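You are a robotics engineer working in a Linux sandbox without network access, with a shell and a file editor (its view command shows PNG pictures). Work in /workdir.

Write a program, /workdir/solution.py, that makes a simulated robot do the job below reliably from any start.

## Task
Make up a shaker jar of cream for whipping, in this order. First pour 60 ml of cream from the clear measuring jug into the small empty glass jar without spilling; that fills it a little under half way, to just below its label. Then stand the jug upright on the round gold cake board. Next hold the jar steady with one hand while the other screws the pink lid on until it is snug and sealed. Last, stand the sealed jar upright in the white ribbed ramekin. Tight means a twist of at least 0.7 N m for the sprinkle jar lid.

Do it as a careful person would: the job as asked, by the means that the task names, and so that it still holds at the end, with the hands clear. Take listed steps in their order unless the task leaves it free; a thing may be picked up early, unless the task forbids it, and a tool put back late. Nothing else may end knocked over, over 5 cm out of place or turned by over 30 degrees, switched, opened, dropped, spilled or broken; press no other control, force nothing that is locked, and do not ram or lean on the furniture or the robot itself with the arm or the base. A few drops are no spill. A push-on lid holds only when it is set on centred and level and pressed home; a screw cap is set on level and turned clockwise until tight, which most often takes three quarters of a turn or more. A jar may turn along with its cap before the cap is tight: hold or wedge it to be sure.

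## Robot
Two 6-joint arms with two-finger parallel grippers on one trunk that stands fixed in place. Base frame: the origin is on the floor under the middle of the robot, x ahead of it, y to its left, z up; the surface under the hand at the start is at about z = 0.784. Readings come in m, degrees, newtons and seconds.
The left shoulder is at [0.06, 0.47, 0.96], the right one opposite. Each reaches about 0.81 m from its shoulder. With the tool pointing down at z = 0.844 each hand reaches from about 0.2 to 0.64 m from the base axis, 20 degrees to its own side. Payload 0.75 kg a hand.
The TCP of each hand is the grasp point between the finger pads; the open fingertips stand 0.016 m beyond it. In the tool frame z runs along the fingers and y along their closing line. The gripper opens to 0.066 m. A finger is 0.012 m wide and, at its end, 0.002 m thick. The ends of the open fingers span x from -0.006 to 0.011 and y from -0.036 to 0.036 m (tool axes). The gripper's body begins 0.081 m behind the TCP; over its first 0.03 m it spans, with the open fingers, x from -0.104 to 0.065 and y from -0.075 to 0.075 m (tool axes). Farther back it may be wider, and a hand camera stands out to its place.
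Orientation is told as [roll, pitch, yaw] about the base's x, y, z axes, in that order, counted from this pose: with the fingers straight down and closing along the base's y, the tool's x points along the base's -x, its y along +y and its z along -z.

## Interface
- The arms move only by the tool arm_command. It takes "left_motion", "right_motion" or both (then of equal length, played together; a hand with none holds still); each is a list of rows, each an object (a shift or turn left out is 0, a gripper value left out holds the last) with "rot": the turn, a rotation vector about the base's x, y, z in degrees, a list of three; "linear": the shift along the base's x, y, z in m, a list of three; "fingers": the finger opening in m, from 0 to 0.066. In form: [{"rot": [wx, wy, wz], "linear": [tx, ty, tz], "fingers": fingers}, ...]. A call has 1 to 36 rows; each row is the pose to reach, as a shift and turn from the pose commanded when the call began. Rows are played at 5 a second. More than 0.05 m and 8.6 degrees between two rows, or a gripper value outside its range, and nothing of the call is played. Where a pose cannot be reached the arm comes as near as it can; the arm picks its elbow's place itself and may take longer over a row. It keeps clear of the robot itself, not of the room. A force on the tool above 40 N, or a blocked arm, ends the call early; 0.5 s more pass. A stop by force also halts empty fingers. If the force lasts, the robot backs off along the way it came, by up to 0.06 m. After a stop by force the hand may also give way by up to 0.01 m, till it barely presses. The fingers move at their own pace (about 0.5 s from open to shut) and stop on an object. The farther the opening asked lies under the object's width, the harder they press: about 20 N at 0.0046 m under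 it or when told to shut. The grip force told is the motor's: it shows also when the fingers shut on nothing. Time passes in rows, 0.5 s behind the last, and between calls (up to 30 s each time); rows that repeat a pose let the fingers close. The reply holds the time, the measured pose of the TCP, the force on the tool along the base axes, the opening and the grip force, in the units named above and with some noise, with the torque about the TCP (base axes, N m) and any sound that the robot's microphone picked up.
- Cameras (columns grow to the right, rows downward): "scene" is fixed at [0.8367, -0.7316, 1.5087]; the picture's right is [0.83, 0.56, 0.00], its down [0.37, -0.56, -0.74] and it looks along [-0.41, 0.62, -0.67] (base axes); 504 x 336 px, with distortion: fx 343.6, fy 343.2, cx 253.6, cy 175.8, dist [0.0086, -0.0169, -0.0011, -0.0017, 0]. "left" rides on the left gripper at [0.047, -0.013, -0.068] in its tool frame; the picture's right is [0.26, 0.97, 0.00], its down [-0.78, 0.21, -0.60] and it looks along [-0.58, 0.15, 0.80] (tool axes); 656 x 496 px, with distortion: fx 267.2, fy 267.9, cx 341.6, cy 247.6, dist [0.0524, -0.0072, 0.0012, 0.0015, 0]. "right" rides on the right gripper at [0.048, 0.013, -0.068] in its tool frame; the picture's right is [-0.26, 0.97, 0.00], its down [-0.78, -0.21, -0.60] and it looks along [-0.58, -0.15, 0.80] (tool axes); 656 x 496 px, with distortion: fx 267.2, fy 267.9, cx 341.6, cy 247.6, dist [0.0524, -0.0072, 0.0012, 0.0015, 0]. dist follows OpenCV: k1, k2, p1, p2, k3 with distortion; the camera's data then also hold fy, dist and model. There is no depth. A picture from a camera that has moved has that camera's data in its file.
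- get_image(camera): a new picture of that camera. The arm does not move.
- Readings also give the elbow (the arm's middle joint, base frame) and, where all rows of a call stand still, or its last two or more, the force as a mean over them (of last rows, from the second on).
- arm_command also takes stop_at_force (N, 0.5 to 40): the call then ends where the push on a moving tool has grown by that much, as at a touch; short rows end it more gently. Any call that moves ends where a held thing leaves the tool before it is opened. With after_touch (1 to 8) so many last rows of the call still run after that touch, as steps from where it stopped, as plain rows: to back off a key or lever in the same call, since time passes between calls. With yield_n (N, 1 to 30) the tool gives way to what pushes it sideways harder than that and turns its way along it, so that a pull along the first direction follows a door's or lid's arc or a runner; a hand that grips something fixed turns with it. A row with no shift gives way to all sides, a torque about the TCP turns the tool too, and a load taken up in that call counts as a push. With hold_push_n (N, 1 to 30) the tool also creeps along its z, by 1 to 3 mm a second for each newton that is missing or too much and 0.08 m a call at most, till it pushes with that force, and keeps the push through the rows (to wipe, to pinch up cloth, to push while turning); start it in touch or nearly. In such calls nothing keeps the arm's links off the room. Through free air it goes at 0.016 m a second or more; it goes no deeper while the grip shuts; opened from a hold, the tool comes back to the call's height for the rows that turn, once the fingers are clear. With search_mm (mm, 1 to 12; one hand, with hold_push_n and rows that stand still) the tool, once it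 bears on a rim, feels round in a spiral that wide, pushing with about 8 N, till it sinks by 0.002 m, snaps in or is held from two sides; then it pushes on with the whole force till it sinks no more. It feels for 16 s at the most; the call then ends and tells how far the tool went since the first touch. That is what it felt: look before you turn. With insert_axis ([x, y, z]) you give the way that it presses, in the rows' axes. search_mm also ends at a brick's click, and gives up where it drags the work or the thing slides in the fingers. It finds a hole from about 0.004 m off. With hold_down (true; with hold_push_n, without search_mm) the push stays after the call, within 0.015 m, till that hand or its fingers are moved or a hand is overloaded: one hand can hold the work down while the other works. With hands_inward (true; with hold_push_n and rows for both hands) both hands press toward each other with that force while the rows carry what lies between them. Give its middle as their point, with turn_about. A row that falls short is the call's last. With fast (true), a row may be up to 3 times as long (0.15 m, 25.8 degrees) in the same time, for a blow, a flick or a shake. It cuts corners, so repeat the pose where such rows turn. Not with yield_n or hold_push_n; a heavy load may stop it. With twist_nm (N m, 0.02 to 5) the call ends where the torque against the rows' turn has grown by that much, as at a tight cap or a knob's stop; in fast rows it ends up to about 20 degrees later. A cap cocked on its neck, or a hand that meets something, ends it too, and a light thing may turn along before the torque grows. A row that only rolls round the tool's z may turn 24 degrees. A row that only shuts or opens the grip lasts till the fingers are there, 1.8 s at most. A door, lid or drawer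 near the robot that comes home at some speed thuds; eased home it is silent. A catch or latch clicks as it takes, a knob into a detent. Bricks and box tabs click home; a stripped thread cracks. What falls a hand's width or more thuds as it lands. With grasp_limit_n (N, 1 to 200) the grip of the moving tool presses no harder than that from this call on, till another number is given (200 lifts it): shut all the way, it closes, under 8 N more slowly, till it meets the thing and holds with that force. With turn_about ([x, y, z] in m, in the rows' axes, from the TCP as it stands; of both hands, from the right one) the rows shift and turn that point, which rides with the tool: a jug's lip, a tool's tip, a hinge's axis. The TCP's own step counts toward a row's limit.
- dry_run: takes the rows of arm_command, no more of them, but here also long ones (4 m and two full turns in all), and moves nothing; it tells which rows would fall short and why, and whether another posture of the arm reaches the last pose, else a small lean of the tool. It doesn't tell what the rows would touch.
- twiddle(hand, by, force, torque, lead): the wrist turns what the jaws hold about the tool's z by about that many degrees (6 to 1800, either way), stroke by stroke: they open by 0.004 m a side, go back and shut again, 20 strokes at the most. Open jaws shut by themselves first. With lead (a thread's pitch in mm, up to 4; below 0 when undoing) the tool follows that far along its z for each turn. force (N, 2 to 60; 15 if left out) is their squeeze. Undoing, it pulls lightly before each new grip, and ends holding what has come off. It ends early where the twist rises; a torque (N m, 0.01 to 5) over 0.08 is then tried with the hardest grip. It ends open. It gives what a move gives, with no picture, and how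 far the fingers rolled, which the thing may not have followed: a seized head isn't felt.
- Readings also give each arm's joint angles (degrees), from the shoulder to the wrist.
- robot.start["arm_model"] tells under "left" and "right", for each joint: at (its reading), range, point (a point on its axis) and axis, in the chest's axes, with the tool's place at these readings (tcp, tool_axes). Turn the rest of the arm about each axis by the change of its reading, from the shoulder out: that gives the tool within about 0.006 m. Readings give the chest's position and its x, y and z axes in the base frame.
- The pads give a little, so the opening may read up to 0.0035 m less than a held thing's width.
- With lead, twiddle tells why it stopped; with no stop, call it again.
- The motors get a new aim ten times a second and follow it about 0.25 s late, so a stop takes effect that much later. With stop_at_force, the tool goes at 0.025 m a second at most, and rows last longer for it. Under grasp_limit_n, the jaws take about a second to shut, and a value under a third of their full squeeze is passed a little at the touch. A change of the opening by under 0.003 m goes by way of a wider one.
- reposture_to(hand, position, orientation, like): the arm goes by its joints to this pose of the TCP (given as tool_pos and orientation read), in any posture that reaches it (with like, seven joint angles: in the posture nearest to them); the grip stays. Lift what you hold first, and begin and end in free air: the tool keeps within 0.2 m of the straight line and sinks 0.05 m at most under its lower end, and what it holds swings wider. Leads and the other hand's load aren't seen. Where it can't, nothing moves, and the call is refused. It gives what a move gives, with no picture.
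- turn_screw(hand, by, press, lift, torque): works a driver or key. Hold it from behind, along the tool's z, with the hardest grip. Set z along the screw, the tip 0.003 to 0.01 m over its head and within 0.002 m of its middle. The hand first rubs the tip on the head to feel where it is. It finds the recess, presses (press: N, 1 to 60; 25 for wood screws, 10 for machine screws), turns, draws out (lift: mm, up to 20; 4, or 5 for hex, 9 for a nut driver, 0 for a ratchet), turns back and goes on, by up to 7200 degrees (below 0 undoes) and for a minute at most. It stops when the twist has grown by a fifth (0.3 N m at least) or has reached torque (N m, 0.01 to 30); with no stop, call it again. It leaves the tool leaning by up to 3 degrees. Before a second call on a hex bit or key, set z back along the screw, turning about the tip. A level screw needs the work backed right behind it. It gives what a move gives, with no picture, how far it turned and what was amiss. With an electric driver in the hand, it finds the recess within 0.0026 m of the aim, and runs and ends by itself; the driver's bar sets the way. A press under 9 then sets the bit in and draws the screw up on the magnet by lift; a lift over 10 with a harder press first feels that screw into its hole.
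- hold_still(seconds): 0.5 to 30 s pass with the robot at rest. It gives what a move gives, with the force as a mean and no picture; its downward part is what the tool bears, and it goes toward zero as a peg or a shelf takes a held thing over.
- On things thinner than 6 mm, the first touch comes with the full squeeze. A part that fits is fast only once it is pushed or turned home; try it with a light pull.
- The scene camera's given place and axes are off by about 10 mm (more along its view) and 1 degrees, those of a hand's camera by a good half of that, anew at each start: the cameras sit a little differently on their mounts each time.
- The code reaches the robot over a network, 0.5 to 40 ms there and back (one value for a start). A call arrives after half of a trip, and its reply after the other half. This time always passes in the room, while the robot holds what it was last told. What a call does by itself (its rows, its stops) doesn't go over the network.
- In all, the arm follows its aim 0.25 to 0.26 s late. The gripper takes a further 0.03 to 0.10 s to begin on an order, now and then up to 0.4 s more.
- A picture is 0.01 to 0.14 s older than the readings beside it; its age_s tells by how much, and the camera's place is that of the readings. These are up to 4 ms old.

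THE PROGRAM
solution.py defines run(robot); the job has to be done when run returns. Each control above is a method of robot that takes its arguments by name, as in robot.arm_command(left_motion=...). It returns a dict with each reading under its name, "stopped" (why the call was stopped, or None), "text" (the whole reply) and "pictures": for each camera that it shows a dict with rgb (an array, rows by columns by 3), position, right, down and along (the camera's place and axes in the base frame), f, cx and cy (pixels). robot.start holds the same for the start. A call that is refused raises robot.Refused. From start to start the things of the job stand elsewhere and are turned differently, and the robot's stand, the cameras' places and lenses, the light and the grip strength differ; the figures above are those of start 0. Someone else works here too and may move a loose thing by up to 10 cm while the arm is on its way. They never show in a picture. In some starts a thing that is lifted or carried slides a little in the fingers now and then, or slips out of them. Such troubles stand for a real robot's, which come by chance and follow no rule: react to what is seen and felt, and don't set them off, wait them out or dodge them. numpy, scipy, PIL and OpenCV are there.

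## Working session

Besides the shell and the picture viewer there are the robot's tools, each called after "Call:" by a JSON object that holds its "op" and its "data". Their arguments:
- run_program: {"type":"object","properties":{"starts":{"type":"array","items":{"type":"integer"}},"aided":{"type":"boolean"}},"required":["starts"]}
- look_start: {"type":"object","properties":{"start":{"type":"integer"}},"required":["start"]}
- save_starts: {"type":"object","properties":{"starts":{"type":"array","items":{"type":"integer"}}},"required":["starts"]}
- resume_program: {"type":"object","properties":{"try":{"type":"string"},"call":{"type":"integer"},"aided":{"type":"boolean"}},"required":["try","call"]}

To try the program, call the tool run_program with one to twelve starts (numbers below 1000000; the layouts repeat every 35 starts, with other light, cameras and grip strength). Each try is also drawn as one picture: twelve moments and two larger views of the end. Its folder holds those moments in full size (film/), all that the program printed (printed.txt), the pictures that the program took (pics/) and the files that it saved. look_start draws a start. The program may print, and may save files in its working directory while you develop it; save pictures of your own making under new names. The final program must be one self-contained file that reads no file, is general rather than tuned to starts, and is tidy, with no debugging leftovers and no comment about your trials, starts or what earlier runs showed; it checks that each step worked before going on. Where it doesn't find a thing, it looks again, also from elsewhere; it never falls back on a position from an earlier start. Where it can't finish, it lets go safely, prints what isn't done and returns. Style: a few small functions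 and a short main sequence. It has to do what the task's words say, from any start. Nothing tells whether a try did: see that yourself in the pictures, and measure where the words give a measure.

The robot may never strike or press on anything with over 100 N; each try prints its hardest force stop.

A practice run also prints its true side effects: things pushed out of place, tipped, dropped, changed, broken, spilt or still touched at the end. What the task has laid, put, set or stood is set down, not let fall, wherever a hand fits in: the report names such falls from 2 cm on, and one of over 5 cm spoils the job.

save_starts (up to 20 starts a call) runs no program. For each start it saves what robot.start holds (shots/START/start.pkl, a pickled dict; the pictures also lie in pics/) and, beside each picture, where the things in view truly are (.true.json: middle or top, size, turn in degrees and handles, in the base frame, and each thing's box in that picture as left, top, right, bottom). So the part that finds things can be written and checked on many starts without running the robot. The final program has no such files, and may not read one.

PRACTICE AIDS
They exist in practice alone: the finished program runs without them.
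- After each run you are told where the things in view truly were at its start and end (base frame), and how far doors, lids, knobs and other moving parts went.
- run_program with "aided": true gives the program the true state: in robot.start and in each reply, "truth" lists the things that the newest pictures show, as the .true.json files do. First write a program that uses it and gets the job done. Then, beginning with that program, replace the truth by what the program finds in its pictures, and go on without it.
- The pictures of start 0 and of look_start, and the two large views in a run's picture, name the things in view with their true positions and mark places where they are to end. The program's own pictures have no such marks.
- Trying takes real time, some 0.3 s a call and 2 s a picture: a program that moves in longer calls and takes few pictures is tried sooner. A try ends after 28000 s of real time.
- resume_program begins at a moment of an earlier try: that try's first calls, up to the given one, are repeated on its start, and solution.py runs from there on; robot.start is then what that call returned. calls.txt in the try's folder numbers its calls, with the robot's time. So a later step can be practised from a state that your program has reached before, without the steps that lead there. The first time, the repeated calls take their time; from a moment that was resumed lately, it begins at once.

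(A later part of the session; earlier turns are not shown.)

```bash
cd /workdir && cat src/e_arm.py src/f_plan.py
```

```text
# ---------------------------------------------------------------- arms

OPEN = 0.066
PARKED = np.array([0.0, -20, 90, 0, 90, 0])
SAG = np.array([0, -1, -0.35, 0, 0, 0])
FRICTION = np.array([0.12, 1.1, 0.45, 0.3, 0.45, 0.33])
GRIPPED = {'jug': (0.0015, 0.024), 'jar': (0.044, 0.056), 'lid': (0.036, 0.047), 'shaker': (0.036, 0.056)}
SEATS = {'board': (0.06, 0.002), 'ramekin': (0.03, 0.011)}


class Arm:
    """One arm. Its joints stick, so each is commanded beyond its aim by its sag and its friction."""

    def __init__(self, cell, side):
        self.cell, self.side, self.model = cell, side, Model(side)
        self.sag, self.friction = SAG.copy(), FRICTION.copy()
        self.aim = self.command = self.q
        self.around, self.load, self.grip, self.bare_sag = None, None, None, None

    def reading(self, name):
        return np.array(self.cell.reply[f'{self.side}_{name}'])

    @property
    def q(self):
        coarse = np.delete(self.reading('joint angles'), 2) * JOINT_SIGNS[self.side]
        roll, pitch, yaw = self.reading('orientation')
        told = shift(*self.reading('tool_pos')) @ turn('z', yaw) @ turn('y', pitch) @ turn('x', roll) @ pointing(90)
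        fine = inverse(self.side, told, np.sign(coarse[4]))
        return fine if np.abs(fine - coarse).max() < 0.3 else coarse

    @property
    def pose(self):
        return self.model.tool(self.q)

    @property
    def bend(self):
        return np.sign(self.q[4])

    @property
    def gap(self):
        return float(self.reading('finger_gap'))

    @property
    def load_pose(self):
        return self.pose @ np.linalg.inv(self.grip)

    def grips(self, name):
        least, most = GRIPPED[name]
        return least < self.gap < most

    def jump(self, q, splits=2):
        """Go to q by the joints, through free air; in two legs if the whole way is refused."""
        pose = forward(self.side, q + self.sag)
        angles = Rotation.from_matrix((pose @ pointing(90))[:3, :3]).as_euler('xyz', degrees=True)
        like = np.insert(q * JOINT_SIGNS[self.side], 2, 0)
        try:
            stopped = self.cell.call('reposture_to', hand=self.side, position=place(pose).tolist(),
                                     orientation=angles.tolist(), like=like.tolist())
        except Trouble:
            if not splits:
                raise
            self.jump(max(np.linspace(self.q, q, 6)[2:4], key=lambda between: abs(between[4])), splits - 1)
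            return self.jump(q, splits - 1)
        self.aim, self.command = q, q + self.sag
        if stopped or np.abs(self.q - q).max() > 15:
            self.aim = self.command = self.q
            raise Trouble(stopped or f'the {self.side} arm took another posture')

    def play(self, commands, fingers=None, **options):
        """Play joint commands as rows. Returns True if the twist asked for in options ended them."""
        for first in range(0, len(commands), 36):
            begin, part = forward(self.side, self.command), np.array(commands[first:first + 36])
            rows = [{'linear': (place(pose) - place(begin)).tolist(), 'rot': rotation_between(begin, pose).tolist(),
                     **({} if fingers is None else {'fingers': fingers})} for pose in forward(self.side, part)]
            stopped = self.cell.call('arm_command', **{f'{self.side}_motion': rows}, **options)
            self.command = part[-1]
            if stopped:
                self.aim = self.command = self.q
                if 'torque grew' in stopped:
                    return True
                raise Trouble(stopped)
        return False

    def follow(self, path, learn=True):
        """Follow a joint path; in free air, learn sag and friction from where the arm comes to rest."""
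        way = np.clip(np.diff([self.q, *path], axis=0) / 0.08, -1, 1)
        commands = path + self.sag + self.friction * way
        self.play([*commands, commands[-1], commands[-1], path[-1] + self.sag])
        self.aim = path[-1]
        if learn:
            miss, share = np.clip(self.aim - self.q, -1.5, 1.5), 0.8 if len(path) > 1 else 0.5
            self.sag = np.clip(self.sag + share * miss * np.abs(way[-1]), SAG - 2.5, SAG + 2.5)
            self.friction = np.clip(self.friction + (1 - share) * miss * way[-1], 0.2 * FRICTION, 1.6 * FRICTION)

    def swing(self, q):
        count = int(np.abs(q - self.q).max() / 2.5) + 1
        self.follow(np.linspace(self.q, q, count + 1)[1:])

    def trace(self, poses, learn=True):
        path = self.model.joints(poses, self.bend)
        if not np.abs(np.diff([self.q, *path], axis=0)).max() < 30:
            raise Trouble(f'the {self.side} arm cannot follow its way')
        self.follow(path, learn)

    def glide(self, *poses, learn=True, **pace):
        self.trace(route(self.pose, *poses, **pace), learn)

    @property
    def miss(self):
        return place(self.pose) - place(self.model.tool(self.aim))

    def settle(self, within=0.001):
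        for _ in range(4):
            if length(self.miss) > within or np.abs(self.aim - self.q).max() > 600 * within:
                self.follow(self.aim[None])

    def set_fingers(self, gap):
        self.play([self.command] * 2, fingers=gap)
        if gap and abs(self.gap - gap) > 0.003:
            self.cell.call('hold_still', seconds=0.7)


class Cell:
    """The robot, its latest readings, and where the things are known to stand."""

    def __init__(self, robot):
        self.robot, self.reply = robot, robot.start
        self.arms = self.left, self.right = Arm(self, 'left'), Arm(self, 'right')
        self.things, self.free_spots, self.clutter = {}, [], [(0.5, 0, 1, 0.16)]
        self.calibrated, self.level, self.sealed = False, JAR_FLOOR, False
        self.dice = np.random.default_rng(0)

    def call(self, control, **arguments):
        """Use one of the robot's controls. Returns why it ended early, if it did."""
        try:
            self.reply = getattr(self.robot, control)(**arguments)
        except self.robot.Refused as refusal:
            raise Trouble(f'{control} was refused: {refusal}') from refusal
        return self.reply['stopped'] or ('out of reach' if 'out of reach' in self.reply['text'] else None)

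    def view(self, arm=None, wait=0.5):
        """A new picture from that arm's camera, or else from the scene camera."""
        camera = arm.side if arm else 'scene'
        if arm and wait:
            self.call('hold_still', seconds=wait)
        return View(self.robot.get_image(camera=camera)['pictures'][camera], arm)

    def other(self, arm):
        return self.right if arm is self.left else self.left

    def holder(self, name):
        return next((arm for arm in self.arms if arm.load == name), None)

    def shape(self, name):
        return partial(cream_points, CREAM - JAR_AREA * (self.level - JAR_FLOOR)) if name == 'jug' else None

    def floor(self, name, spot):
        """The height of what the thing stands on at that spot."""
        base = 'ramekin' if name == 'shaker' else 'board'
        radius, height = SEATS[base]
        return height if name != base and length(spot - self.spot(base)) < radius else 0.0

    @contextmanager
    def supposing(self, name, pose):
        """Lets a job be planned as if the thing stood at that pose."""
        real, loads = self.things[name], [arm.load for arm in self.arms]
        self.things[name], self.left.load, self.right.load = pose, None, None
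        yield
        self.things[name], self.left.load, self.right.load = real, *loads

    def spot(self, name):
        return place(self.things[name])[:2]

    def posts(self, without=()):
        """Upright cylinders (x, y, radius, top) that the hands must keep clear of."""
        skipped = {'board', self.left.load, self.right.load, *without}
        posts = [(*place(pose)[:2], KINDS[name].radius, place(pose)[2] - TABLE + KINDS[name].top)
                 for name, pose in self.things.items() if name not in skipped]
        if 'jug' in self.things.keys() - skipped:
            posts += [(*place(self.things['jug'] @ shift(x))[:2], 0.016, 0.146) for x in (-0.056, 0.07, 0.088)]
        return np.array([*posts, *self.clutter])


# ---------------------------------------------------------------- planning

LENS_AT = np.array([0.047, 0, -0.068])
HAND_BALLS = np.array([(0.051, 0.009, -0.08, 0.014), (0.051, -0.009, -0.08, 0.014), (-0.087, 0, -0.114, 0.03),
                       (-0.005, 0, -0.125, 0.036), (0, 0, -0.165, 0.036), (0, 0, -0.2, 0.04)]
                      + [(0, y, -0.09, 0.022) for y in (-0.058, -0.03, 0, 0.03, 0.058)])
FINGER_BALLS = np.array([(0.0025, 0.001, 0.01, 0.007), (0.002, 0.003, -0.004, 0.01), (0.009, 0.009, -0.022, 0.011),
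                         (-0.007, 0.009, -0.022, 0.011), (0.017, 0.014, -0.044, 0.013), (-0.017, 0.014, -0.044, 0.013)])
LOAD_BALLS = {'lid': np.array([(0, 0, 0.016, 0.023)]),
              **dict.fromkeys(('jar', 'shaker'), np.array([(0, 0, 0.021, 0.027), (0, 0, 0.065, 0.027)])),
              'jug': np.array([(0, 0, 0.06, 0.056), (0, 0, 0.11, 0.06), (0.094, 0, 0.036, 0.012)]
                              + [(*point, 0.018) for point in circle(0.037, 0.016, 10)])}
PLATFORM_FRONT, PLATFORM_TOP = 0.18, 0.832
AMPLE, ENOUGH = 0.02, 0.006


def balls_at(poses, balls):
    centres = moved(poses, balls[:, :3])
    return np.concatenate([centres, np.broadcast_to(balls[:, 3:], centres.shape[:-1] + (1,))], -1)


def arm_balls(arm, q, gap):
    """Balls (x, y, z, radius) that cover the forearm and the hand."""
    _, wrist, tool = arm.model.limbs(q)
    finger = FINGER_BALLS + (0, gap / 2, 0, 0)
    forearm = np.array([(0, 0, -back, 0.036) for back in np.arange(0.055, FOREARM, 0.06)])
    return np.concatenate([balls_at(tool, np.r_[HAND_BALLS, finger, finger * (1, -1, 1, 1)]), balls_at(wrist, forearm)], -2)


def all_balls(arm, q=None):
    """The balls of the arm and its load as it stands, or over all the postures q."""
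    q = arm.q if q is None else np.asarray(q)
    balls = [arm_balls(arm, q, arm.gap)]
    if arm.load:
        balls.append(balls_at(arm.model.tool(q) @ np.linalg.inv(arm.grip), LOAD_BALLS[arm.load]))
    return np.concatenate(balls, -2).reshape(-1, 4)


def clearance(balls, posts, others):
    """The least distance from each set of balls to the posts, the robot's own stand and the other balls."""
    def outside(across, above):
        return np.where(np.minimum(across, above) > 0, np.hypot(across, above), np.maximum(across, above))

    flat = balls.reshape(-1, 4)
    posts = np.r_[posts, [(*shoulder[:2], 0.075, 0.22) for shoulder in SHOULDER.values()]]
    gaps = [outside(cdist(flat[:, :2], posts[:, :2]) - posts[:, 2], flat[:, 2:3] - TABLE - posts[:, 3]).min(1),
            outside(flat[:, 0] - PLATFORM_FRONT, flat[:, 2] - PLATFORM_TOP),
            np.where(flat[:, 2] - flat[:, 3] < TABLE - 0.007, 0, np.inf)]
    if len(others):
        gaps.append((cdist(flat[:, :3], others[:, :3]) - others[:, 3]).min(1) - 0.015)
    return (np.min(gaps, 0) - flat[:, 3]).reshape(balls.shape[:-1]).min(-1)


def raised(arm, q, part=1.0):
    """The posture with the arm swung up about its shoulder, that part of the way to above all things."""
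    tool = place(arm.model.tool(q)) - SHOULDER[arm.side]
    out = np.maximum(length(tool[..., :2]) * np.cos(np.radians(bearing(tool) - q[..., 0])), 0.2)
    angle = np.clip(np.degrees((TABLE + 0.27 - SHOULDER[arm.side][2] - tool[..., 2]) / out), 0, 55)
    return q - np.multiply.outer(angle * part, [0, 1, 0, 0, 0, 0])


def rate(arm, ways, bend, posts, gap=OPEN, others=(), load=None, swung=True):
    """Room to spare, up to AMPLE, on each of many ways of tool poses; below zero where a way is barred.

    A degree from a joint's limit counts as a millimetre. If swung, the arm swings down to a way's first pose.
    The load is given by its balls in the tool's axes.
    """
    q = arm.model.joints(ways, bend)
    spare = np.minimum(np.minimum(q - JOINT_LOW, JOINT_HIGH - q).min(-1), bend * q[..., 4] - 8).min(-1)
    smooth = (np.abs(np.diff(q, axis=1)) < 100).all((1, 2))
    room = np.where(smooth & (spare > 0), np.minimum(spare / 1000, AMPLE), -1.0)
    fit = np.flatnonzero(room > 0)
    for some in np.array_split(fit, len(fit) // 200 + 1) if len(fit) else ():
        postures = np.concatenate([q[some]] + [raised(arm, q[some, :1], part) for part in (0.15, 0.35, 0.6, 1) if swung], 1)
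        balls = arm_balls(arm, postures, gap)
        if load is not None:
            balls = np.concatenate([balls, balls_at(arm.model.tool(postures), load)], -2)
        room[some] = np.minimum(room[some], clearance(balls, posts, others).min(1))
    return room


def sees(tools, point, screens=()):
    """For each tool pose, whether its camera has the point in its picture, past the open fingers and the balls screens."""
    ray = moved(np.linalg.inv(tools), point[None])[:, 0] - LENS_AT
    ahead, upward, aside = ray @ (-0.59, 0, 0.81), ray @ (0.81, 0, 0.59), np.abs(ray[:, 1])
    shown = (aside < 0.95 * ahead) & (np.abs(upward) < 0.8 * ahead - 0.2 * aside)
    for to_finger in (0.018, 0.044):
        reach = to_finger / (aside + 1e-9)
        x, _, z = (LENS_AT + ray * reach[:, None]).T
        shown &= (reach > 1) | (z > 0.018) | (np.abs(x - 0.001) > 0.017 - 0.36 * z)
    if len(screens):
        way, balls = moved(tools, LENS_AT[None])[:, 0] - point, screens[:, :3] - point
        along = np.clip(way @ balls.T / length(way)[:, None] ** 2, 0, 1)
        shown &= (length(along[..., None] * way[:, None] - balls) > screens[:, 3]).all(1)
    return shown


def travel(arm, q):
    """Bring an empty hand to the posture q by way of the air above all things."""
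    cell = arm.cell
    if length(raised(arm, arm.q) - arm.q) > 3:
        arm.swing(raised(arm, arm.q))
    above, folded = raised(arm, q), np.r_[0, PARKED[1:3], 0, 0, 0]
    keep = np.array([1, 0, 0, 1, 1, 1])
    choices = [[above], [arm.q * keep + folded, above * keep + folded, above], [PARKED, above]]

    def room(stops):
        postures = np.concatenate([np.linspace(a, b, 15)[1:] for a, b in zip([arm.q] + stops, stops)])
        return min(clearance(arm_balls(arm, postures, arm.gap), cell.posts(), all_balls(cell.other(arm))).min(), AMPLE)

    stops = max(choices, key=room)
    if room(stops) < min(0, room([arm.q]) - 0.005):
        raise Trouble(f'no free way for the {arm.side} arm')
    for stop in stops:
        arm.jump(stop)
    if length(above - q) > 0:
        arm.swing(q)


def park(arm):
    if np.abs(arm.q - PARKED).max() > 5:
        travel(arm, PARKED)
```

```bash
cd /workdir && cat src/g_look.py src/h_move.py
```

```text
# ---------------------------------------------------------------- looking

SLIDING = np.array([0, 0, 0, 0.01, 0.01, 0])
SETTLED = np.array([0, 0, 0, 0.006, 0.006, 0.001])
LANDMARKS = ('board', 'lid', 'jug')


def tour(arm, spots, count):
    """Views of the spots from postures high above the table that are as unlike each other as can be."""
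    cell = arm.cell
    q = cell.dice.uniform([10, -25, 35, -90, 25, -170], [70, 40, 130, 90, 115, 170], (30000, 6))
    q[:, 0] *= JOINT_SIGNS[arm.side][0]
    x, _, z = place(forward(arm.side, q)).T
    q = q[(x > 0.2) & (z > TABLE + 0.27) & (z < TABLE + 0.44)]
    shown = sum(sees(arm.model.tool(q), np.r_[spot, TABLE]) for spot in spots)
    shown = shown * (clearance(arm_balls(arm, q, OPEN), cell.posts(), all_balls(cell.other(arm))) > 0.04)
    q = q[shown == shown.max()]
    chosen = [q[0]]
    while len(chosen) < count:
        chosen.append(q[cdist(q, chosen, 'seuclidean', V=q.var(0) + 1).min(1).argmax()])
    views = []
    while chosen:
        travel(arm, chosen.pop(np.abs(chosen - arm.q).max(1).argmin()))
        views.append(cell.view(arm))
    park(arm)
    return views


def locate(cell, name, views):
    """The thing's pose, or None. It is sought near where it last stood, right there, and all over the table."""
    known = cell.things.get(name)
    spots = [] if known is None else [search(views, name, cell.spot(name), 0.14), cell.spot(name)]
    for spot in itertools.chain(spots, map(partial(search, views), [name])):
        if spot is not None:
            pose = on_table(spot, height=cell.floor(name, spot))
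            if (pose := fit_outline(views, name, pose, pose, SLIDING, cell.shape(name), share=0.22)) is not None:
                return pose
    return None


def take_stock(cell, views):
    """Find all the things that are not in a hand, and the free parts of the table.

    The jar with its lid on is one thing, the shaker. A thing that a laden arm hides is checked again before its use.
    """
    closed = cell.sealed or is_filled(cell) and not cell.holder('lid') and locate(cell, 'shaker', views) is not None
    names = ['board', 'ramekin', 'jug'] + (['shaker'] if closed else ['jar', 'lid'])
    for name in itertools.filterfalse(cell.holder, names):
        pose = locate(cell, name, views)
        if pose is not None and name == 'jug':
            poses = pose @ turn('z', np.arange(0, 360, 0.5))
            pose = poses[np.argmax(sum(handle_match(view, poses) for view in views))]
        if pose is not None:
            cell.things[name] = pose
        elif not (name in cell.things and any(arm.load for arm in cell.arms)):
            raise Trouble(f'the {name} is not to be seen')
    cell.things = {name: cell.things[name] for name in names}
    cell.free_spots, cell.clutter = table_map(views, {name: cell.spot(name) for name in names})


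def survey(cell):
    """Look at the table from many sides, calibrate the arms by what they show, and find the things."""
    scene = cell.view()
    spots = {name: spot for name in LANDMARKS if (spot := search([scene], name)) is not None}
    for arm in cell.arms:
        arm.model = Model(arm.side)
        arm.jump(PARKED)
    views = [view for arm in cell.arms for view in tour(arm, [(0.45, -0.05), *spots.values()], 11)]
    for name in set(LANDMARKS) - set(spots):
        found = [spot for view in views if (spot := search([view], name)) is not None]
        if not found:
            raise Trouble(f'the {name} is not to be seen')
        spots[name] = np.median(found, 0)
    if max(calibrate(views, spots).values()) > 0.7:
        raise Trouble('the views do not agree with each other')
    cell.calibrated = True
    take_stock(cell, views)


def look_around(cell):
    if not cell.calibrated:
        return survey(cell)
    eyes = [arm for arm in cell.arms if not arm.load]
    take_stock(cell, [view for arm in eyes for view in tour(arm, [*map(cell.spot, cell.things)], 6 // len(eyes))])


def lookouts(point, dips=(62, 50, 38)):
    """Tool poses all round the point with the camera turned to it, the better ones first."""
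    choices = itertools.product((0.2, 0.26, 0.33, 0.42), dips, (0, 180), range(0, 360, 15))
    distance, dip, roll, yaw = np.array(list(choices)).T
    sight = shift(*point) @ turn('z', yaw) @ pointing(dip) @ turn('z', roll)
    return sight @ shift(z=-distance) @ turn('y', 25) @ shift(*-LENS_AT)


def choose_lookout(eye, tools, points, others, screens):
    """A posture, from those tool poses, that is clear of the others and shows the points past the screens, or None."""
    posts = eye.cell.posts()
    room = np.concatenate([rate(eye, tools[:, None], bend, posts, others=others) for bend in (1, -1)])
    q = np.concatenate([eye.model.joints(tools, bend) for bend in (1, -1)])[room > ENOUGH]
    merit = (room - np.tile(np.linspace(0, 0.012, len(tools)), 2))[room > ENOUGH] - 2e-5 * np.abs(q - eye.q).max(1)
    aside = posts[cdist(posts[:, :2], points[:, :2]).min(1) > posts[:, 2] + 0.03]
    things = [(x, y, TABLE + top - radius * part, radius) for x, y, radius, top in aside for part in (0.7, 1.7)]
    shown = np.mean([sees(eye.model.tool(q), point, np.array([*screens, *things])) for point in points], 0)
    return q[np.argmax(merit + 0.05 * shown + (shown > 0.7))] if (shown > 0.7).any() else None


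def watch(eye, name, pose, others, screens):
    """Bring the eye to where it sees the thing at that pose past the screens, out of the way of the others."""
    kind = KINDS[name]
    points = moved(pose, circle(0.7 * kind.radius, kind.height, 4))
    q = choose_lookout(eye, lookouts(points.mean(0)), points, others, screens)
    if q is None:
        raise Trouble(f'no view of the {name}')
    travel(eye, q)


def confirm(cell, name, *views):
    """Make sure that the thing still stands where it is known to. Returns the pose that the views show."""
    known = cell.things[name]
    pose = fit_outline(views, name, known, known, SETTLED, cell.shape(name))
    if pose is None or length(place(pose) - place(known)) > 0.005:
        raise Trouble(f'the {name} is not where it was')
    return pose


# ---------------------------------------------------------------- picking and placing

Plan = namedtuple('Plan', 'name arm bend grip start height goal room')

STAND_OFF = shift(z=np.array([-0.068, -0.034, 0]))
HANDLE_GRIPS = [shift(0.0955, 0, 0.095) @ turn('z', side) @ pointing(5) @ shift(z=0.013) for side in (90, -90)]
HANDLE_TOP_GRIPS = [shift(0.077, 0, 0.124) @ turn('z', side) @ pointing(90) for side in (0, 180)]
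JAR_GRIPS = [shift(z=0.047) @ pointing(dip) @ shift(z=-0.003) for dip in (30, 48)]
LID_GRIPS = [shift(z=0.009) @ pointing(dip) @ shift(z=-0.009) for dip in (90, 65, 48)]
SHAKER_GRIPS = [shift(z=0.0875) @ pointing(dip) @ shift(z=-0.006) for dip in (90, 70, 50, 35)]
PLAY = np.array([1, 3, 1, 0.004, 0.002, 0.004])
JUG_PLAY, TILTED_JUG_PLAY = np.array([1, 2, 3, 0.002, 0.001, 0.002]), np.array([1, 1, 0, 0.002, 0.002, 0.002])


def opening(name):
    return 0.034 if name == 'jug' else OPEN


def any_way_round(poses):
    return (np.reshape(poses, (-1, 1, 4, 4)) @ turn('z', np.arange(0, 360, 15))).reshape(-1, 4, 4)


def load_room(cell, name, poses, without=()):
    return clearance(balls_at(poses, LOAD_BALLS[name]), cell.posts([name, *without]), ())


def take_room(arm, name, grip, bend, others=()):
    """The poses as which the thing may be gripped, and for each the room there is to do so."""
    pose, posts = arm.cell.things[name], arm.cell.posts([name])
    if arm.load == name:
        return arm.load_pose[None], np.array([AMPLE])
    poses = pose[None] if name == 'jug' else any_way_round(pose)
    return poses, rate(arm, (poses @ grip)[:, None] @ STAND_OFF, bend, posts, opening(name), others)


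def carry_way(plan, **pace):
    return route(lifted(plan.start, plan.height), lifted(plan.goal, plan.height), **pace) @ plan.grip


def plans(cell, name, arms, grips, goals, others=()):
    """Ways to take the thing to one of the goals, the roomiest and shortest first.

    A goal is a pose to set it down at, or a row of poses for it to pass through.
    """
    holder, posts, gap = cell.holder(name), cell.posts([name]), opening(name)
    ends, options = goals if goals.ndim == 3 else goals[:, 0], []
    for arm, bend, grip in [(holder, holder.bend, holder.grip)] if holder else itertools.product(arms, (1, -1), grips):
        starts, take = take_room(arm, name, grip, bend, others)
        if take.max() > ENOUGH:
            ways = (goals @ grip)[:, None] @ STAND_OFF if goals.ndim == 3 else goals @ grip
            room = np.minimum.outer(take, rate(arm, ways, bend, posts, gap, others, swung=goals.ndim == 3))
            effort = cdist(*(arm.model.joints(poses @ grip, bend) for poses in (starts, ends)))
            merit = np.where(room > ENOUGH, room - 3e-5 * effort - 1e-5 * len(options), -1)
            options += [(merit[i, j], Plan(name, arm, bend, grip, starts[i], 0, ends[j], room[i, j]))
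                        for j, i in enumerate(merit.argmax(0)) if merit[i, j] > -1]
    for _, plan in sorted(options, key=lambda option: -option[0]):
        lowest = max(plan.start[2, 3] - TABLE, plan.goal[2, 3] - TABLE, 0.018)
        load = balls_at(np.linalg.inv(plan.grip), LOAD_BALLS[name])
        for height in sorted({max(height, lowest) for height in (0, 0.04, 0.075, 0.12)}):
            way = carry_way(plan._replace(height=height), step=0.025, swing=8)
            if rate(plan.arm, way[None], plan.bend, posts, gap, others, load, swung=False)[0] > ENOUGH:
                yield plan._replace(height=height)
                break


def best(choices, what):
    choice = next(choices, None)
    if choice is None:
        raise Trouble(f'no way to {what}')
    return choice


def swept(arm, tools, bend, bare=False):
    q = arm.model.joints(tools, bend)
    return arm_balls(arm, q, arm.gap).reshape(-1, 4) if bare else all_balls(arm, q)


def views_of(name, arm, eye):
    """Pictures of a thing at the arm's fingers: from the eye and, of a small thing, from the arm's own camera."""
    return [arm.cell.view(camera) for camera in ([eye] if name == 'jug' or eye is arm else [eye, arm])]


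def grasp(arm, name, tool, bend, eye):
    """Close the hand on the thing at that tool pose, while the eye checks that the thing stays put."""
    cell, way = arm.cell, tool @ STAND_OFF
    q = arm.model.joints(way, bend)
    arm.set_fingers(opening(name))
    if eye is not arm:
        park(arm)
        postures = [*q, *(raised(arm, q[0], part) for part in (0.3, 0.6, 1))]
        watch(eye, name, cell.things[name], all_balls(arm, postures), all_balls(arm, q[:2]))
    travel(arm, q[0])
    confirm(cell, name, cell.view(eye))
    arm.around = name
    arm.glide(way[1])
    arm.settle(0.0015)
    confirm(cell, name, *views_of(name, arm, eye))
    arm.glide(tool, step=0.006, learn=False)
    arm.set_fingers(0)
    if not arm.grips(name):
        raise Trouble(f'the fingers missed the {name}')


def pick_up(cell, plan, eye):
    arm = plan.arm
    grasp(arm, plan.name, plan.start @ plan.grip, plan.bend, eye)
    arm.load, arm.grip, arm.bare_sag = plan.name, plan.grip, arm.sag
    arm.glide(lifted(plan.start, 0.018) @ arm.grip, step=0.004)
    arm.settle(0.002)
    inspect(arm, views_of(plan.name, arm, eye))


def inspect(arm, views):
    """See how the load sits in the hand. Returns whether the views show it."""
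    name = arm.load
    if not arm.grips(name):
        raise Trouble(f'the {name} has slipped out of the hand')
    play = PLAY if name != 'jug' else JUG_PLAY if arm.load_pose[2, 2] > 0.9 else TILTED_JUG_PLAY
    pose = fit_outline(views, name, arm.load_pose, arm.pose, play, arm.cell.shape(name))
    if pose is not None:
        arm.grip = np.linalg.inv(pose) @ arm.pose
    return pose is not None


def carry(plan):
    arm = plan.arm
    arm.trace(route(arm.load_pose, lifted(arm.load_pose, plan.height), lifted(plan.goal, plan.height)) @ arm.grip)


def put_down(arm, goal):
    arm.glide(shift(z=0.008) @ goal @ arm.grip, step=0.006)
    arm.settle(0.002)
    arm.sag = arm.bare_sag
    arm.glide(shift(z=-0.003) @ goal @ arm.grip, step=0.002, learn=False)
    arm.cell.things[arm.load] = goal
    let_go(arm)


def let_go(arm):
    arm.set_fingers(opening(arm.around))
    arm.around = arm.load = None
    arm.glide(arm.pose @ STAND_OFF[0], learn=False)


def transfer(cell, plan, onto=None):
    """Pick the thing up, unless it is held already, and set it down at the plan's goal."""
    arm, eye = plan.arm, cell.other(plan.arm)
    if not arm.load:
        pick_up(cell, plan, eye)
    tools = np.concatenate([carry_way(plan, step=0.04, swing=15), plan.goal @ plan.grip @ STAND_OFF])
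    watch(eye, plan.name, plan.goal, swept(arm, tools, plan.bend), swept(arm, tools[-4:-2], plan.bend, bare=True))
    if onto:
        confirm(cell, onto, cell.view(eye))
    carry(plan)
    views = views_of(plan.name, arm, eye)
    inspect(arm, views)
    if onto:
        confirm(cell, onto, views[0])
    put_down(arm, plan.goal)
    park(eye)
    park(arm)


def room_of(choices):
    return next((choice[0].room for choice in choices), 0)


def resting_poses(cell, name):
    """Poses at which the thing could be set down on the table, the nearest first; the jug's suit the right hand."""
    here = cell.spot(name)
    for spot in sorted([here, *cell.free_spots], key=lambda spot: length(spot - here)):
        poses = on_table(spot, bearing(spot - SHOULDER['right'][:2]) - np.array([60, 45] if name == 'jug' else [0]))
        if length(spot - cell.spot('board')) > 0.095 + KINDS[name].radius:
            yield from poses[load_room(cell, name, poses) > (0.01 if spot is here else 0.04)]


def make_room(cell, name, grips, room):
    """If the job ahead has little room, or the thing is in a hand, set it down where the job has more."""
    for wanted in (0.014, 0.008):
        if not cell.holder(name) and room() > 0.75 * wanted:
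            return
        for pose in resting_poses(cell, name):
            with cell.supposing(name, pose):
                better = room() > wanted
            goals = pose[None] if name == 'jug' else any_way_round(pose)
            if better and (plan := next(plans(cell, name, cell.arms, grips, goals), None)):
                transfer(cell, plan)
                return look_around(cell)


def stand(cell, name, grips, base):
    """Stand the thing on the middle of its base; by way of the table if no hand can take it straight there."""
    def choices():
        return plans(cell, name, cell.arms, grips, any_way_round(on_table(cell.spot(base), height=SEATS[base][1])))

    if not any(choices()):
        make_room(cell, name, grips, lambda: room_of(zip(choices())))
    transfer(cell, best(choices(), f'move the {name}'), base)
```

```bash
cd /workdir && cat src/i_pour.py src/j_screw.py src/k_main.py
```

```text
# ---------------------------------------------------------------- pouring

LIP = np.array([-0.0705, 0, 0.145])
PORTION = 60e-6
LEVELS, FILL_LEVEL = np.arange(JAR_FLOOR, 0.042, 0.00025), JAR_FLOOR + PORTION / JAR_AREA
READY_TILT, BRINK_TILT, LAST_TILT = 54, 61, 77


def pouring(jar, heading, tilt):
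    """The jug's pose when it is tilted toward the heading, with its lip nearing the jar's mouth as the tilt grows."""
    back = np.interp(tilt, (0, 45, BRINK_TILT), (0.045, 0.012, 0.001))
    height = np.interp(tilt, (0, 20, 40, READY_TILT, BRINK_TILT), (0.172, 0.16, 0.13, 0.118, 0.106))
    lip = shift(*place(jar)) @ turn('z', heading) @ shift(-back, 0, height)
    return lip @ turn('y', tilt) @ turn('z', 180) @ shift(*-LIP)


def level_lookouts(jar):
    """Tool poses that put the camera level with the cream in the filled jar."""
    distance, dip, yaw = np.array([*itertools.product((0.15, 0.18, 0.22), (30, 42, 18, 50), range(0, 360, 10))]).T
    return shift(*place(jar)) @ turn('z', yaw) @ shift(-distance, 0, 0.042) @ pointing(dip) @ shift(*-LENS_AT)


def pour_plans(cell):
    """Ways to bring the jug to the jar, each with the left arm's postures for watching the jug and the level."""
    jar = cell.things['jar']
    ways = pouring(jar, np.arange(0, 360, 10)[:, None], np.array([0, 20, 40, READY_TILT, BRINK_TILT, LAST_TILT]))
    for plan in plans(cell, 'jug', [cell.right], HANDLE_GRIPS, ways[load_room(cell, 'jug', ways, ['jar']).min(1) > 0.01]):
        heading = bearing(-plan.goal[:2, 0])
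        others = np.concatenate([swept(plan.arm, pouring(jar, heading, np.arange(0, 80, 11)) @ plan.grip, plan.bend),
                                 *balls_at(pouring(jar, heading, np.arange(0, 80, 11)), LOAD_BALLS['jug'])])
        ready = pouring(jar, heading, READY_TILT)
        points = np.array([place(jar) + 0.075 * UP, *moved(ready, np.array([(-0.05, 0, 0.05), (0, 0, 0)]))])
        screens = swept(plan.arm, ready @ plan.grip, plan.bend, bare=True)
        high = choose_lookout(cell.left, lookouts(points[:2].mean(0), (62, 50)), points, others, screens)
        low = choose_lookout(cell.left, level_lookouts(jar), moved(jar, circle(0.02, 0.02, 4)), others, screens)
        if high is not None and low is not None:
            yield plan, high, low


def far_wall(cell, wait):
    """The colours on the jar's far wall, a row for each of the LEVELS, in a new picture that shows the jar in place."""
    view = cell.view(cell.left, wait)
    confirm(cell, 'jar', view)
    jar = place(cell.things['jar'])
    sides = turn('z', bearing(jar - place(view.pose)) + np.linspace(-60, 60, 41))
    wall = jar + place(sides @ shift(0.024)) + LEVELS[:, None, None] * UP
    return cv2.blur(np.nan_to_num(sample(view.colour, view.project(wall))), (5, 1))


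def cream_level(wall, before, old_level):
    """The height up to which the wall looks unlike it did before, when the cream stood at the old level."""
    change = np.min([np.abs((wall - np.roll(before, rows, 0)) / (0.2, 0.035, 0.05)).max(2) for rows in range(-6, 7)], 0)
    return LEVELS[np.argmax(np.cumsum(np.maximum(ramp(change, 0.4, 1).mean(1), LEVELS <= old_level) - 0.55))]


def tilt_jug(arm, pose_at, first, last, step=1.5):
    arm.trace(pose_at(np.linspace(first, last, int(abs(last - first) / step) + 2)[1:]) @ arm.grip)


def fill(cell, pose_at):
    """Tilt the jug on, the slower the fuller the jar, and tilt it back in time."""
    arm, tilt = cell.right, READY_TILT
    before = far_wall(cell, 0.5), cell.level
    try:
        while cell.level < FILL_LEVEL - 0.002 and tilt < LAST_TILT - 5:
            step = 3.5 if tilt < BRINK_TILT else 0.5 if cell.level < 0.012 else 0.35 if cell.level < 0.027 else 0.15
            tilt_jug(arm, pose_at, tilt, tilt + step, step=0.8)
            tilt += step
            cell.level = cream_level(far_wall(cell, 0), *before)
    finally:
        tilt_jug(arm, pose_at, tilt, min(tilt, BRINK_TILT), step=4)
        cell.call('hold_still', seconds=2)
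        tilt_jug(arm, pose_at, min(tilt, BRINK_TILT), 48)
    cell.level = cream_level(far_wall(cell, 0.5), *before)


def arrange(cell):
    """See that the jug, the lid and the jar stand where the hands can work with them."""
    make_room(cell, 'jug', HANDLE_GRIPS + HANDLE_TOP_GRIPS,
              lambda: max(take_room(cell.right, 'jug', HANDLE_GRIPS[0], -1)[1][0], room_of(pour_plans(cell))))
    bring_lid_in_reach(cell)
    make_room(cell, 'jar', JAR_GRIPS, lambda: (room := lid_room(cell)) and min(room, room_of(pour_plans(cell))))


def pour_cream(cell):
    arrange(cell)
    plan, high, low = best(pour_plans(cell), 'pour')
    arm, eye = cell.right, cell.left
    pose_at = partial(pouring, cell.things['jar'], bearing(-plan.goal[:2, 0]))

    def check():
        view = cell.view(eye)
        confirm(cell, 'jar', view)
        if not inspect(arm, [view]):
            raise Trouble('the jug has shifted in the hand')

    pick_up(cell, plan, eye)
    travel(eye, high)
    confirm(cell, 'jar', cell.view(eye))
    carry(plan)
    check()
    tilt_jug(arm, pose_at, 0, READY_TILT)
    arm.settle()
    check()
    travel(eye, low)
    fill(cell, pose_at)
    tilt_jug(arm, pose_at, 48, 0)


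def park_jug(cell):
    stand(cell, 'jug', HANDLE_GRIPS + HANDLE_TOP_GRIPS, 'board')


# ---------------------------------------------------------------- screwing the lid on

HOLD_GRIP = shift(z=0.054) @ pointing(12) @ shift(z=-0.003)
STROKE_START, STROKE = 18, 80
LID_HOVER, LID_SEAT = 0.112, 0.0835


def holds(cell, name):
    """Sides from which the right hand can hold the jar while the left turns its lid, each with its room to spare."""
    sides = any_way_round(on_table(cell.spot(name)))
    strokes = sides[:, None] @ shift(z=LID_HOVER) @ turn('z', STROKE_START - STROKE * np.arange(3) / 2)
    room = np.minimum(rate(cell.right, (sides @ HOLD_GRIP)[:, None] @ STAND_OFF, -1, cell.posts([name])),
                      rate(cell.left, strokes @ LID_GRIPS[0], 1, cell.posts([name]), swung=False))
    return [(sides[i], room[i]) for i in np.argsort(-room) if room[i] > ENOUGH]


def lid_plans(cell):
    """Ways to bring the lid over the jar, each with the side from which the jar is held."""
    for side, room in holds(cell, 'jar'):
        holder = swept(cell.right, side @ HOLD_GRIP, -1) - (0, 0, 0, 0.018)
        goal = side @ shift(z=LID_HOVER) @ turn('z', [[STROKE_START]])
        for plan in itertools.islice(plans(cell, 'lid', [cell.left], LID_GRIPS[:1], goal, holder), 1):
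            yield plan._replace(room=min(room, plan.room)), side


def lid_room(cell):
    with cell.supposing('jug', on_table(cell.spot('board'), -45)):
        return room_of(lid_plans(cell))


def bring_lid_in_reach(cell):
    make_room(cell, 'lid', LID_GRIPS, lambda: take_room(cell.left, 'lid', LID_GRIPS[0], 1)[1].max())


def set_lid_on(cell):
    """Take hold of the jar and set the lid on its neck. Returns the side from which the jar is held."""
    bring_lid_in_reach(cell)
    make_room(cell, 'jar', JAR_GRIPS, lambda: room_of(lid_plans(cell)))
    plan, side = best(lid_plans(cell), 'put the lid on')
    arm, holder = cell.arms
    grasp(holder, 'jar', side @ HOLD_GRIP, -1, arm)
    cell.things['jar'] = confirm(cell, 'jar', *views_of('jar', holder, arm))
    pick_up(cell, plan, arm)
    carry(plan)
    arm.settle()
    views = views_of('lid', arm, holder)
    if not inspect(arm, views):
        raise Trouble('the lid has shifted in the hand')
    neck = on_table(place(confirm(cell, 'jar', *views)), bearing(plan.goal[:2, 0]))
    arm.glide(lifted(neck, 0.099) @ arm.grip, step=0.004)
    arm.settle(0.0007)
    arm.glide(lifted(neck, LID_SEAT - 0.006) @ arm.grip, step=0.003, learn=False)
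    del cell.things['jar'], cell.things['lid']
    cell.things['shaker'], arm.load = neck, None
    return side


def twist(arm, angle, torque):
    """Turn the hand clockwise by the angle. Returns True if it met that torque first."""
    count = int(np.ceil(angle / 8))
    return arm.play(arm.command + np.outer(np.linspace(0, angle, count + 1)[1:], [0, 0, 0, 0, 0, 1]), twist_nm=torque)


def stroke_start(spot, side):
    return on_table(spot, bearing(side[:2, 0]) + STROKE_START, LID_SEAT - 0.001) @ LID_GRIPS[0]


def regrip(arm, side):
    start = stroke_start(place(arm.pose), side)
    arm.set_fingers(0.06)
    arm.glide(start, swing=6)
    arm.settle()
    arm.set_fingers(0)
    if not arm.grips('lid'):
        raise Trouble('the fingers missed the lid')


def screw_lid(cell):
    arm, holder = cell.arms
    if 'lid' in cell.things:
        side = set_lid_on(cell)
    else:
        side, _ = best(iter(holds(cell, 'shaker')), 'hold the jar')
        grasp(holder, 'shaker', side @ HOLD_GRIP, -1, arm)
        grasp(arm, 'shaker', stroke_start(place(side), side), 1, arm)
    for _ in range(7):
        snug = twist(arm, STROKE, 0.35)
        regrip(arm, side)
        if snug:
            break
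    else:
        raise Trouble('the lid does not take on the thread')
    for torque in (0.8, 0.72):
        if twist(arm, 48, torque):
            break
        regrip(arm, side)
    cell.sealed = True


def seat_jar(cell):
    stand(cell, 'shaker', SHAKER_GRIPS, 'ramekin')


# ---------------------------------------------------------------- the job

def is_filled(cell):
    return cell.level > FILL_LEVEL - 0.003


def stands_on(name, base, cell):
    return not cell.holder(name) and length(cell.spot(name) - cell.spot(base)) < SEATS[base][0] / 2


STEPS = (('pour the cream into the jar', pour_cream, is_filled),
         ('stand the jug on the cake board', park_jug, partial(stands_on, 'jug', 'board')),
         ('screw the lid on', screw_lid, lambda cell: cell.sealed),
         ('stand the jar in the ramekin', seat_jar, partial(stands_on, 'shaker', 'ramekin')))
ROUNDS = 9


def clear_hands(cell):
    """Open the hands that carry nothing and take them out of the way, the upper one first."""
    for arm in sorted(cell.arms, key=lambda arm: -place(arm.pose)[2]):
        if not (arm.load and arm.grips(arm.load)):
            if arm.around:
                let_go(arm)
            if cell.calibrated:
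                park(arm)


def run(robot):
    cell, first = Cell(robot), 0
    for _ in range(ROUNDS):
        try:
            clear_hands(cell)
            look_around(cell)
            first = next((i for i, (_, _, done) in enumerate(STEPS) if not done(cell)), None)
            if first is None:
                return print('The sealed jar of cream stands in the ramekin, and the jug on the cake board.')
            STEPS[first][1](cell)
        except Trouble as trouble:
            print(f'Starting afresh: {trouble}.')
    print('Not done:', '; '.join(words for words, _, _ in STEPS[first:]))
```

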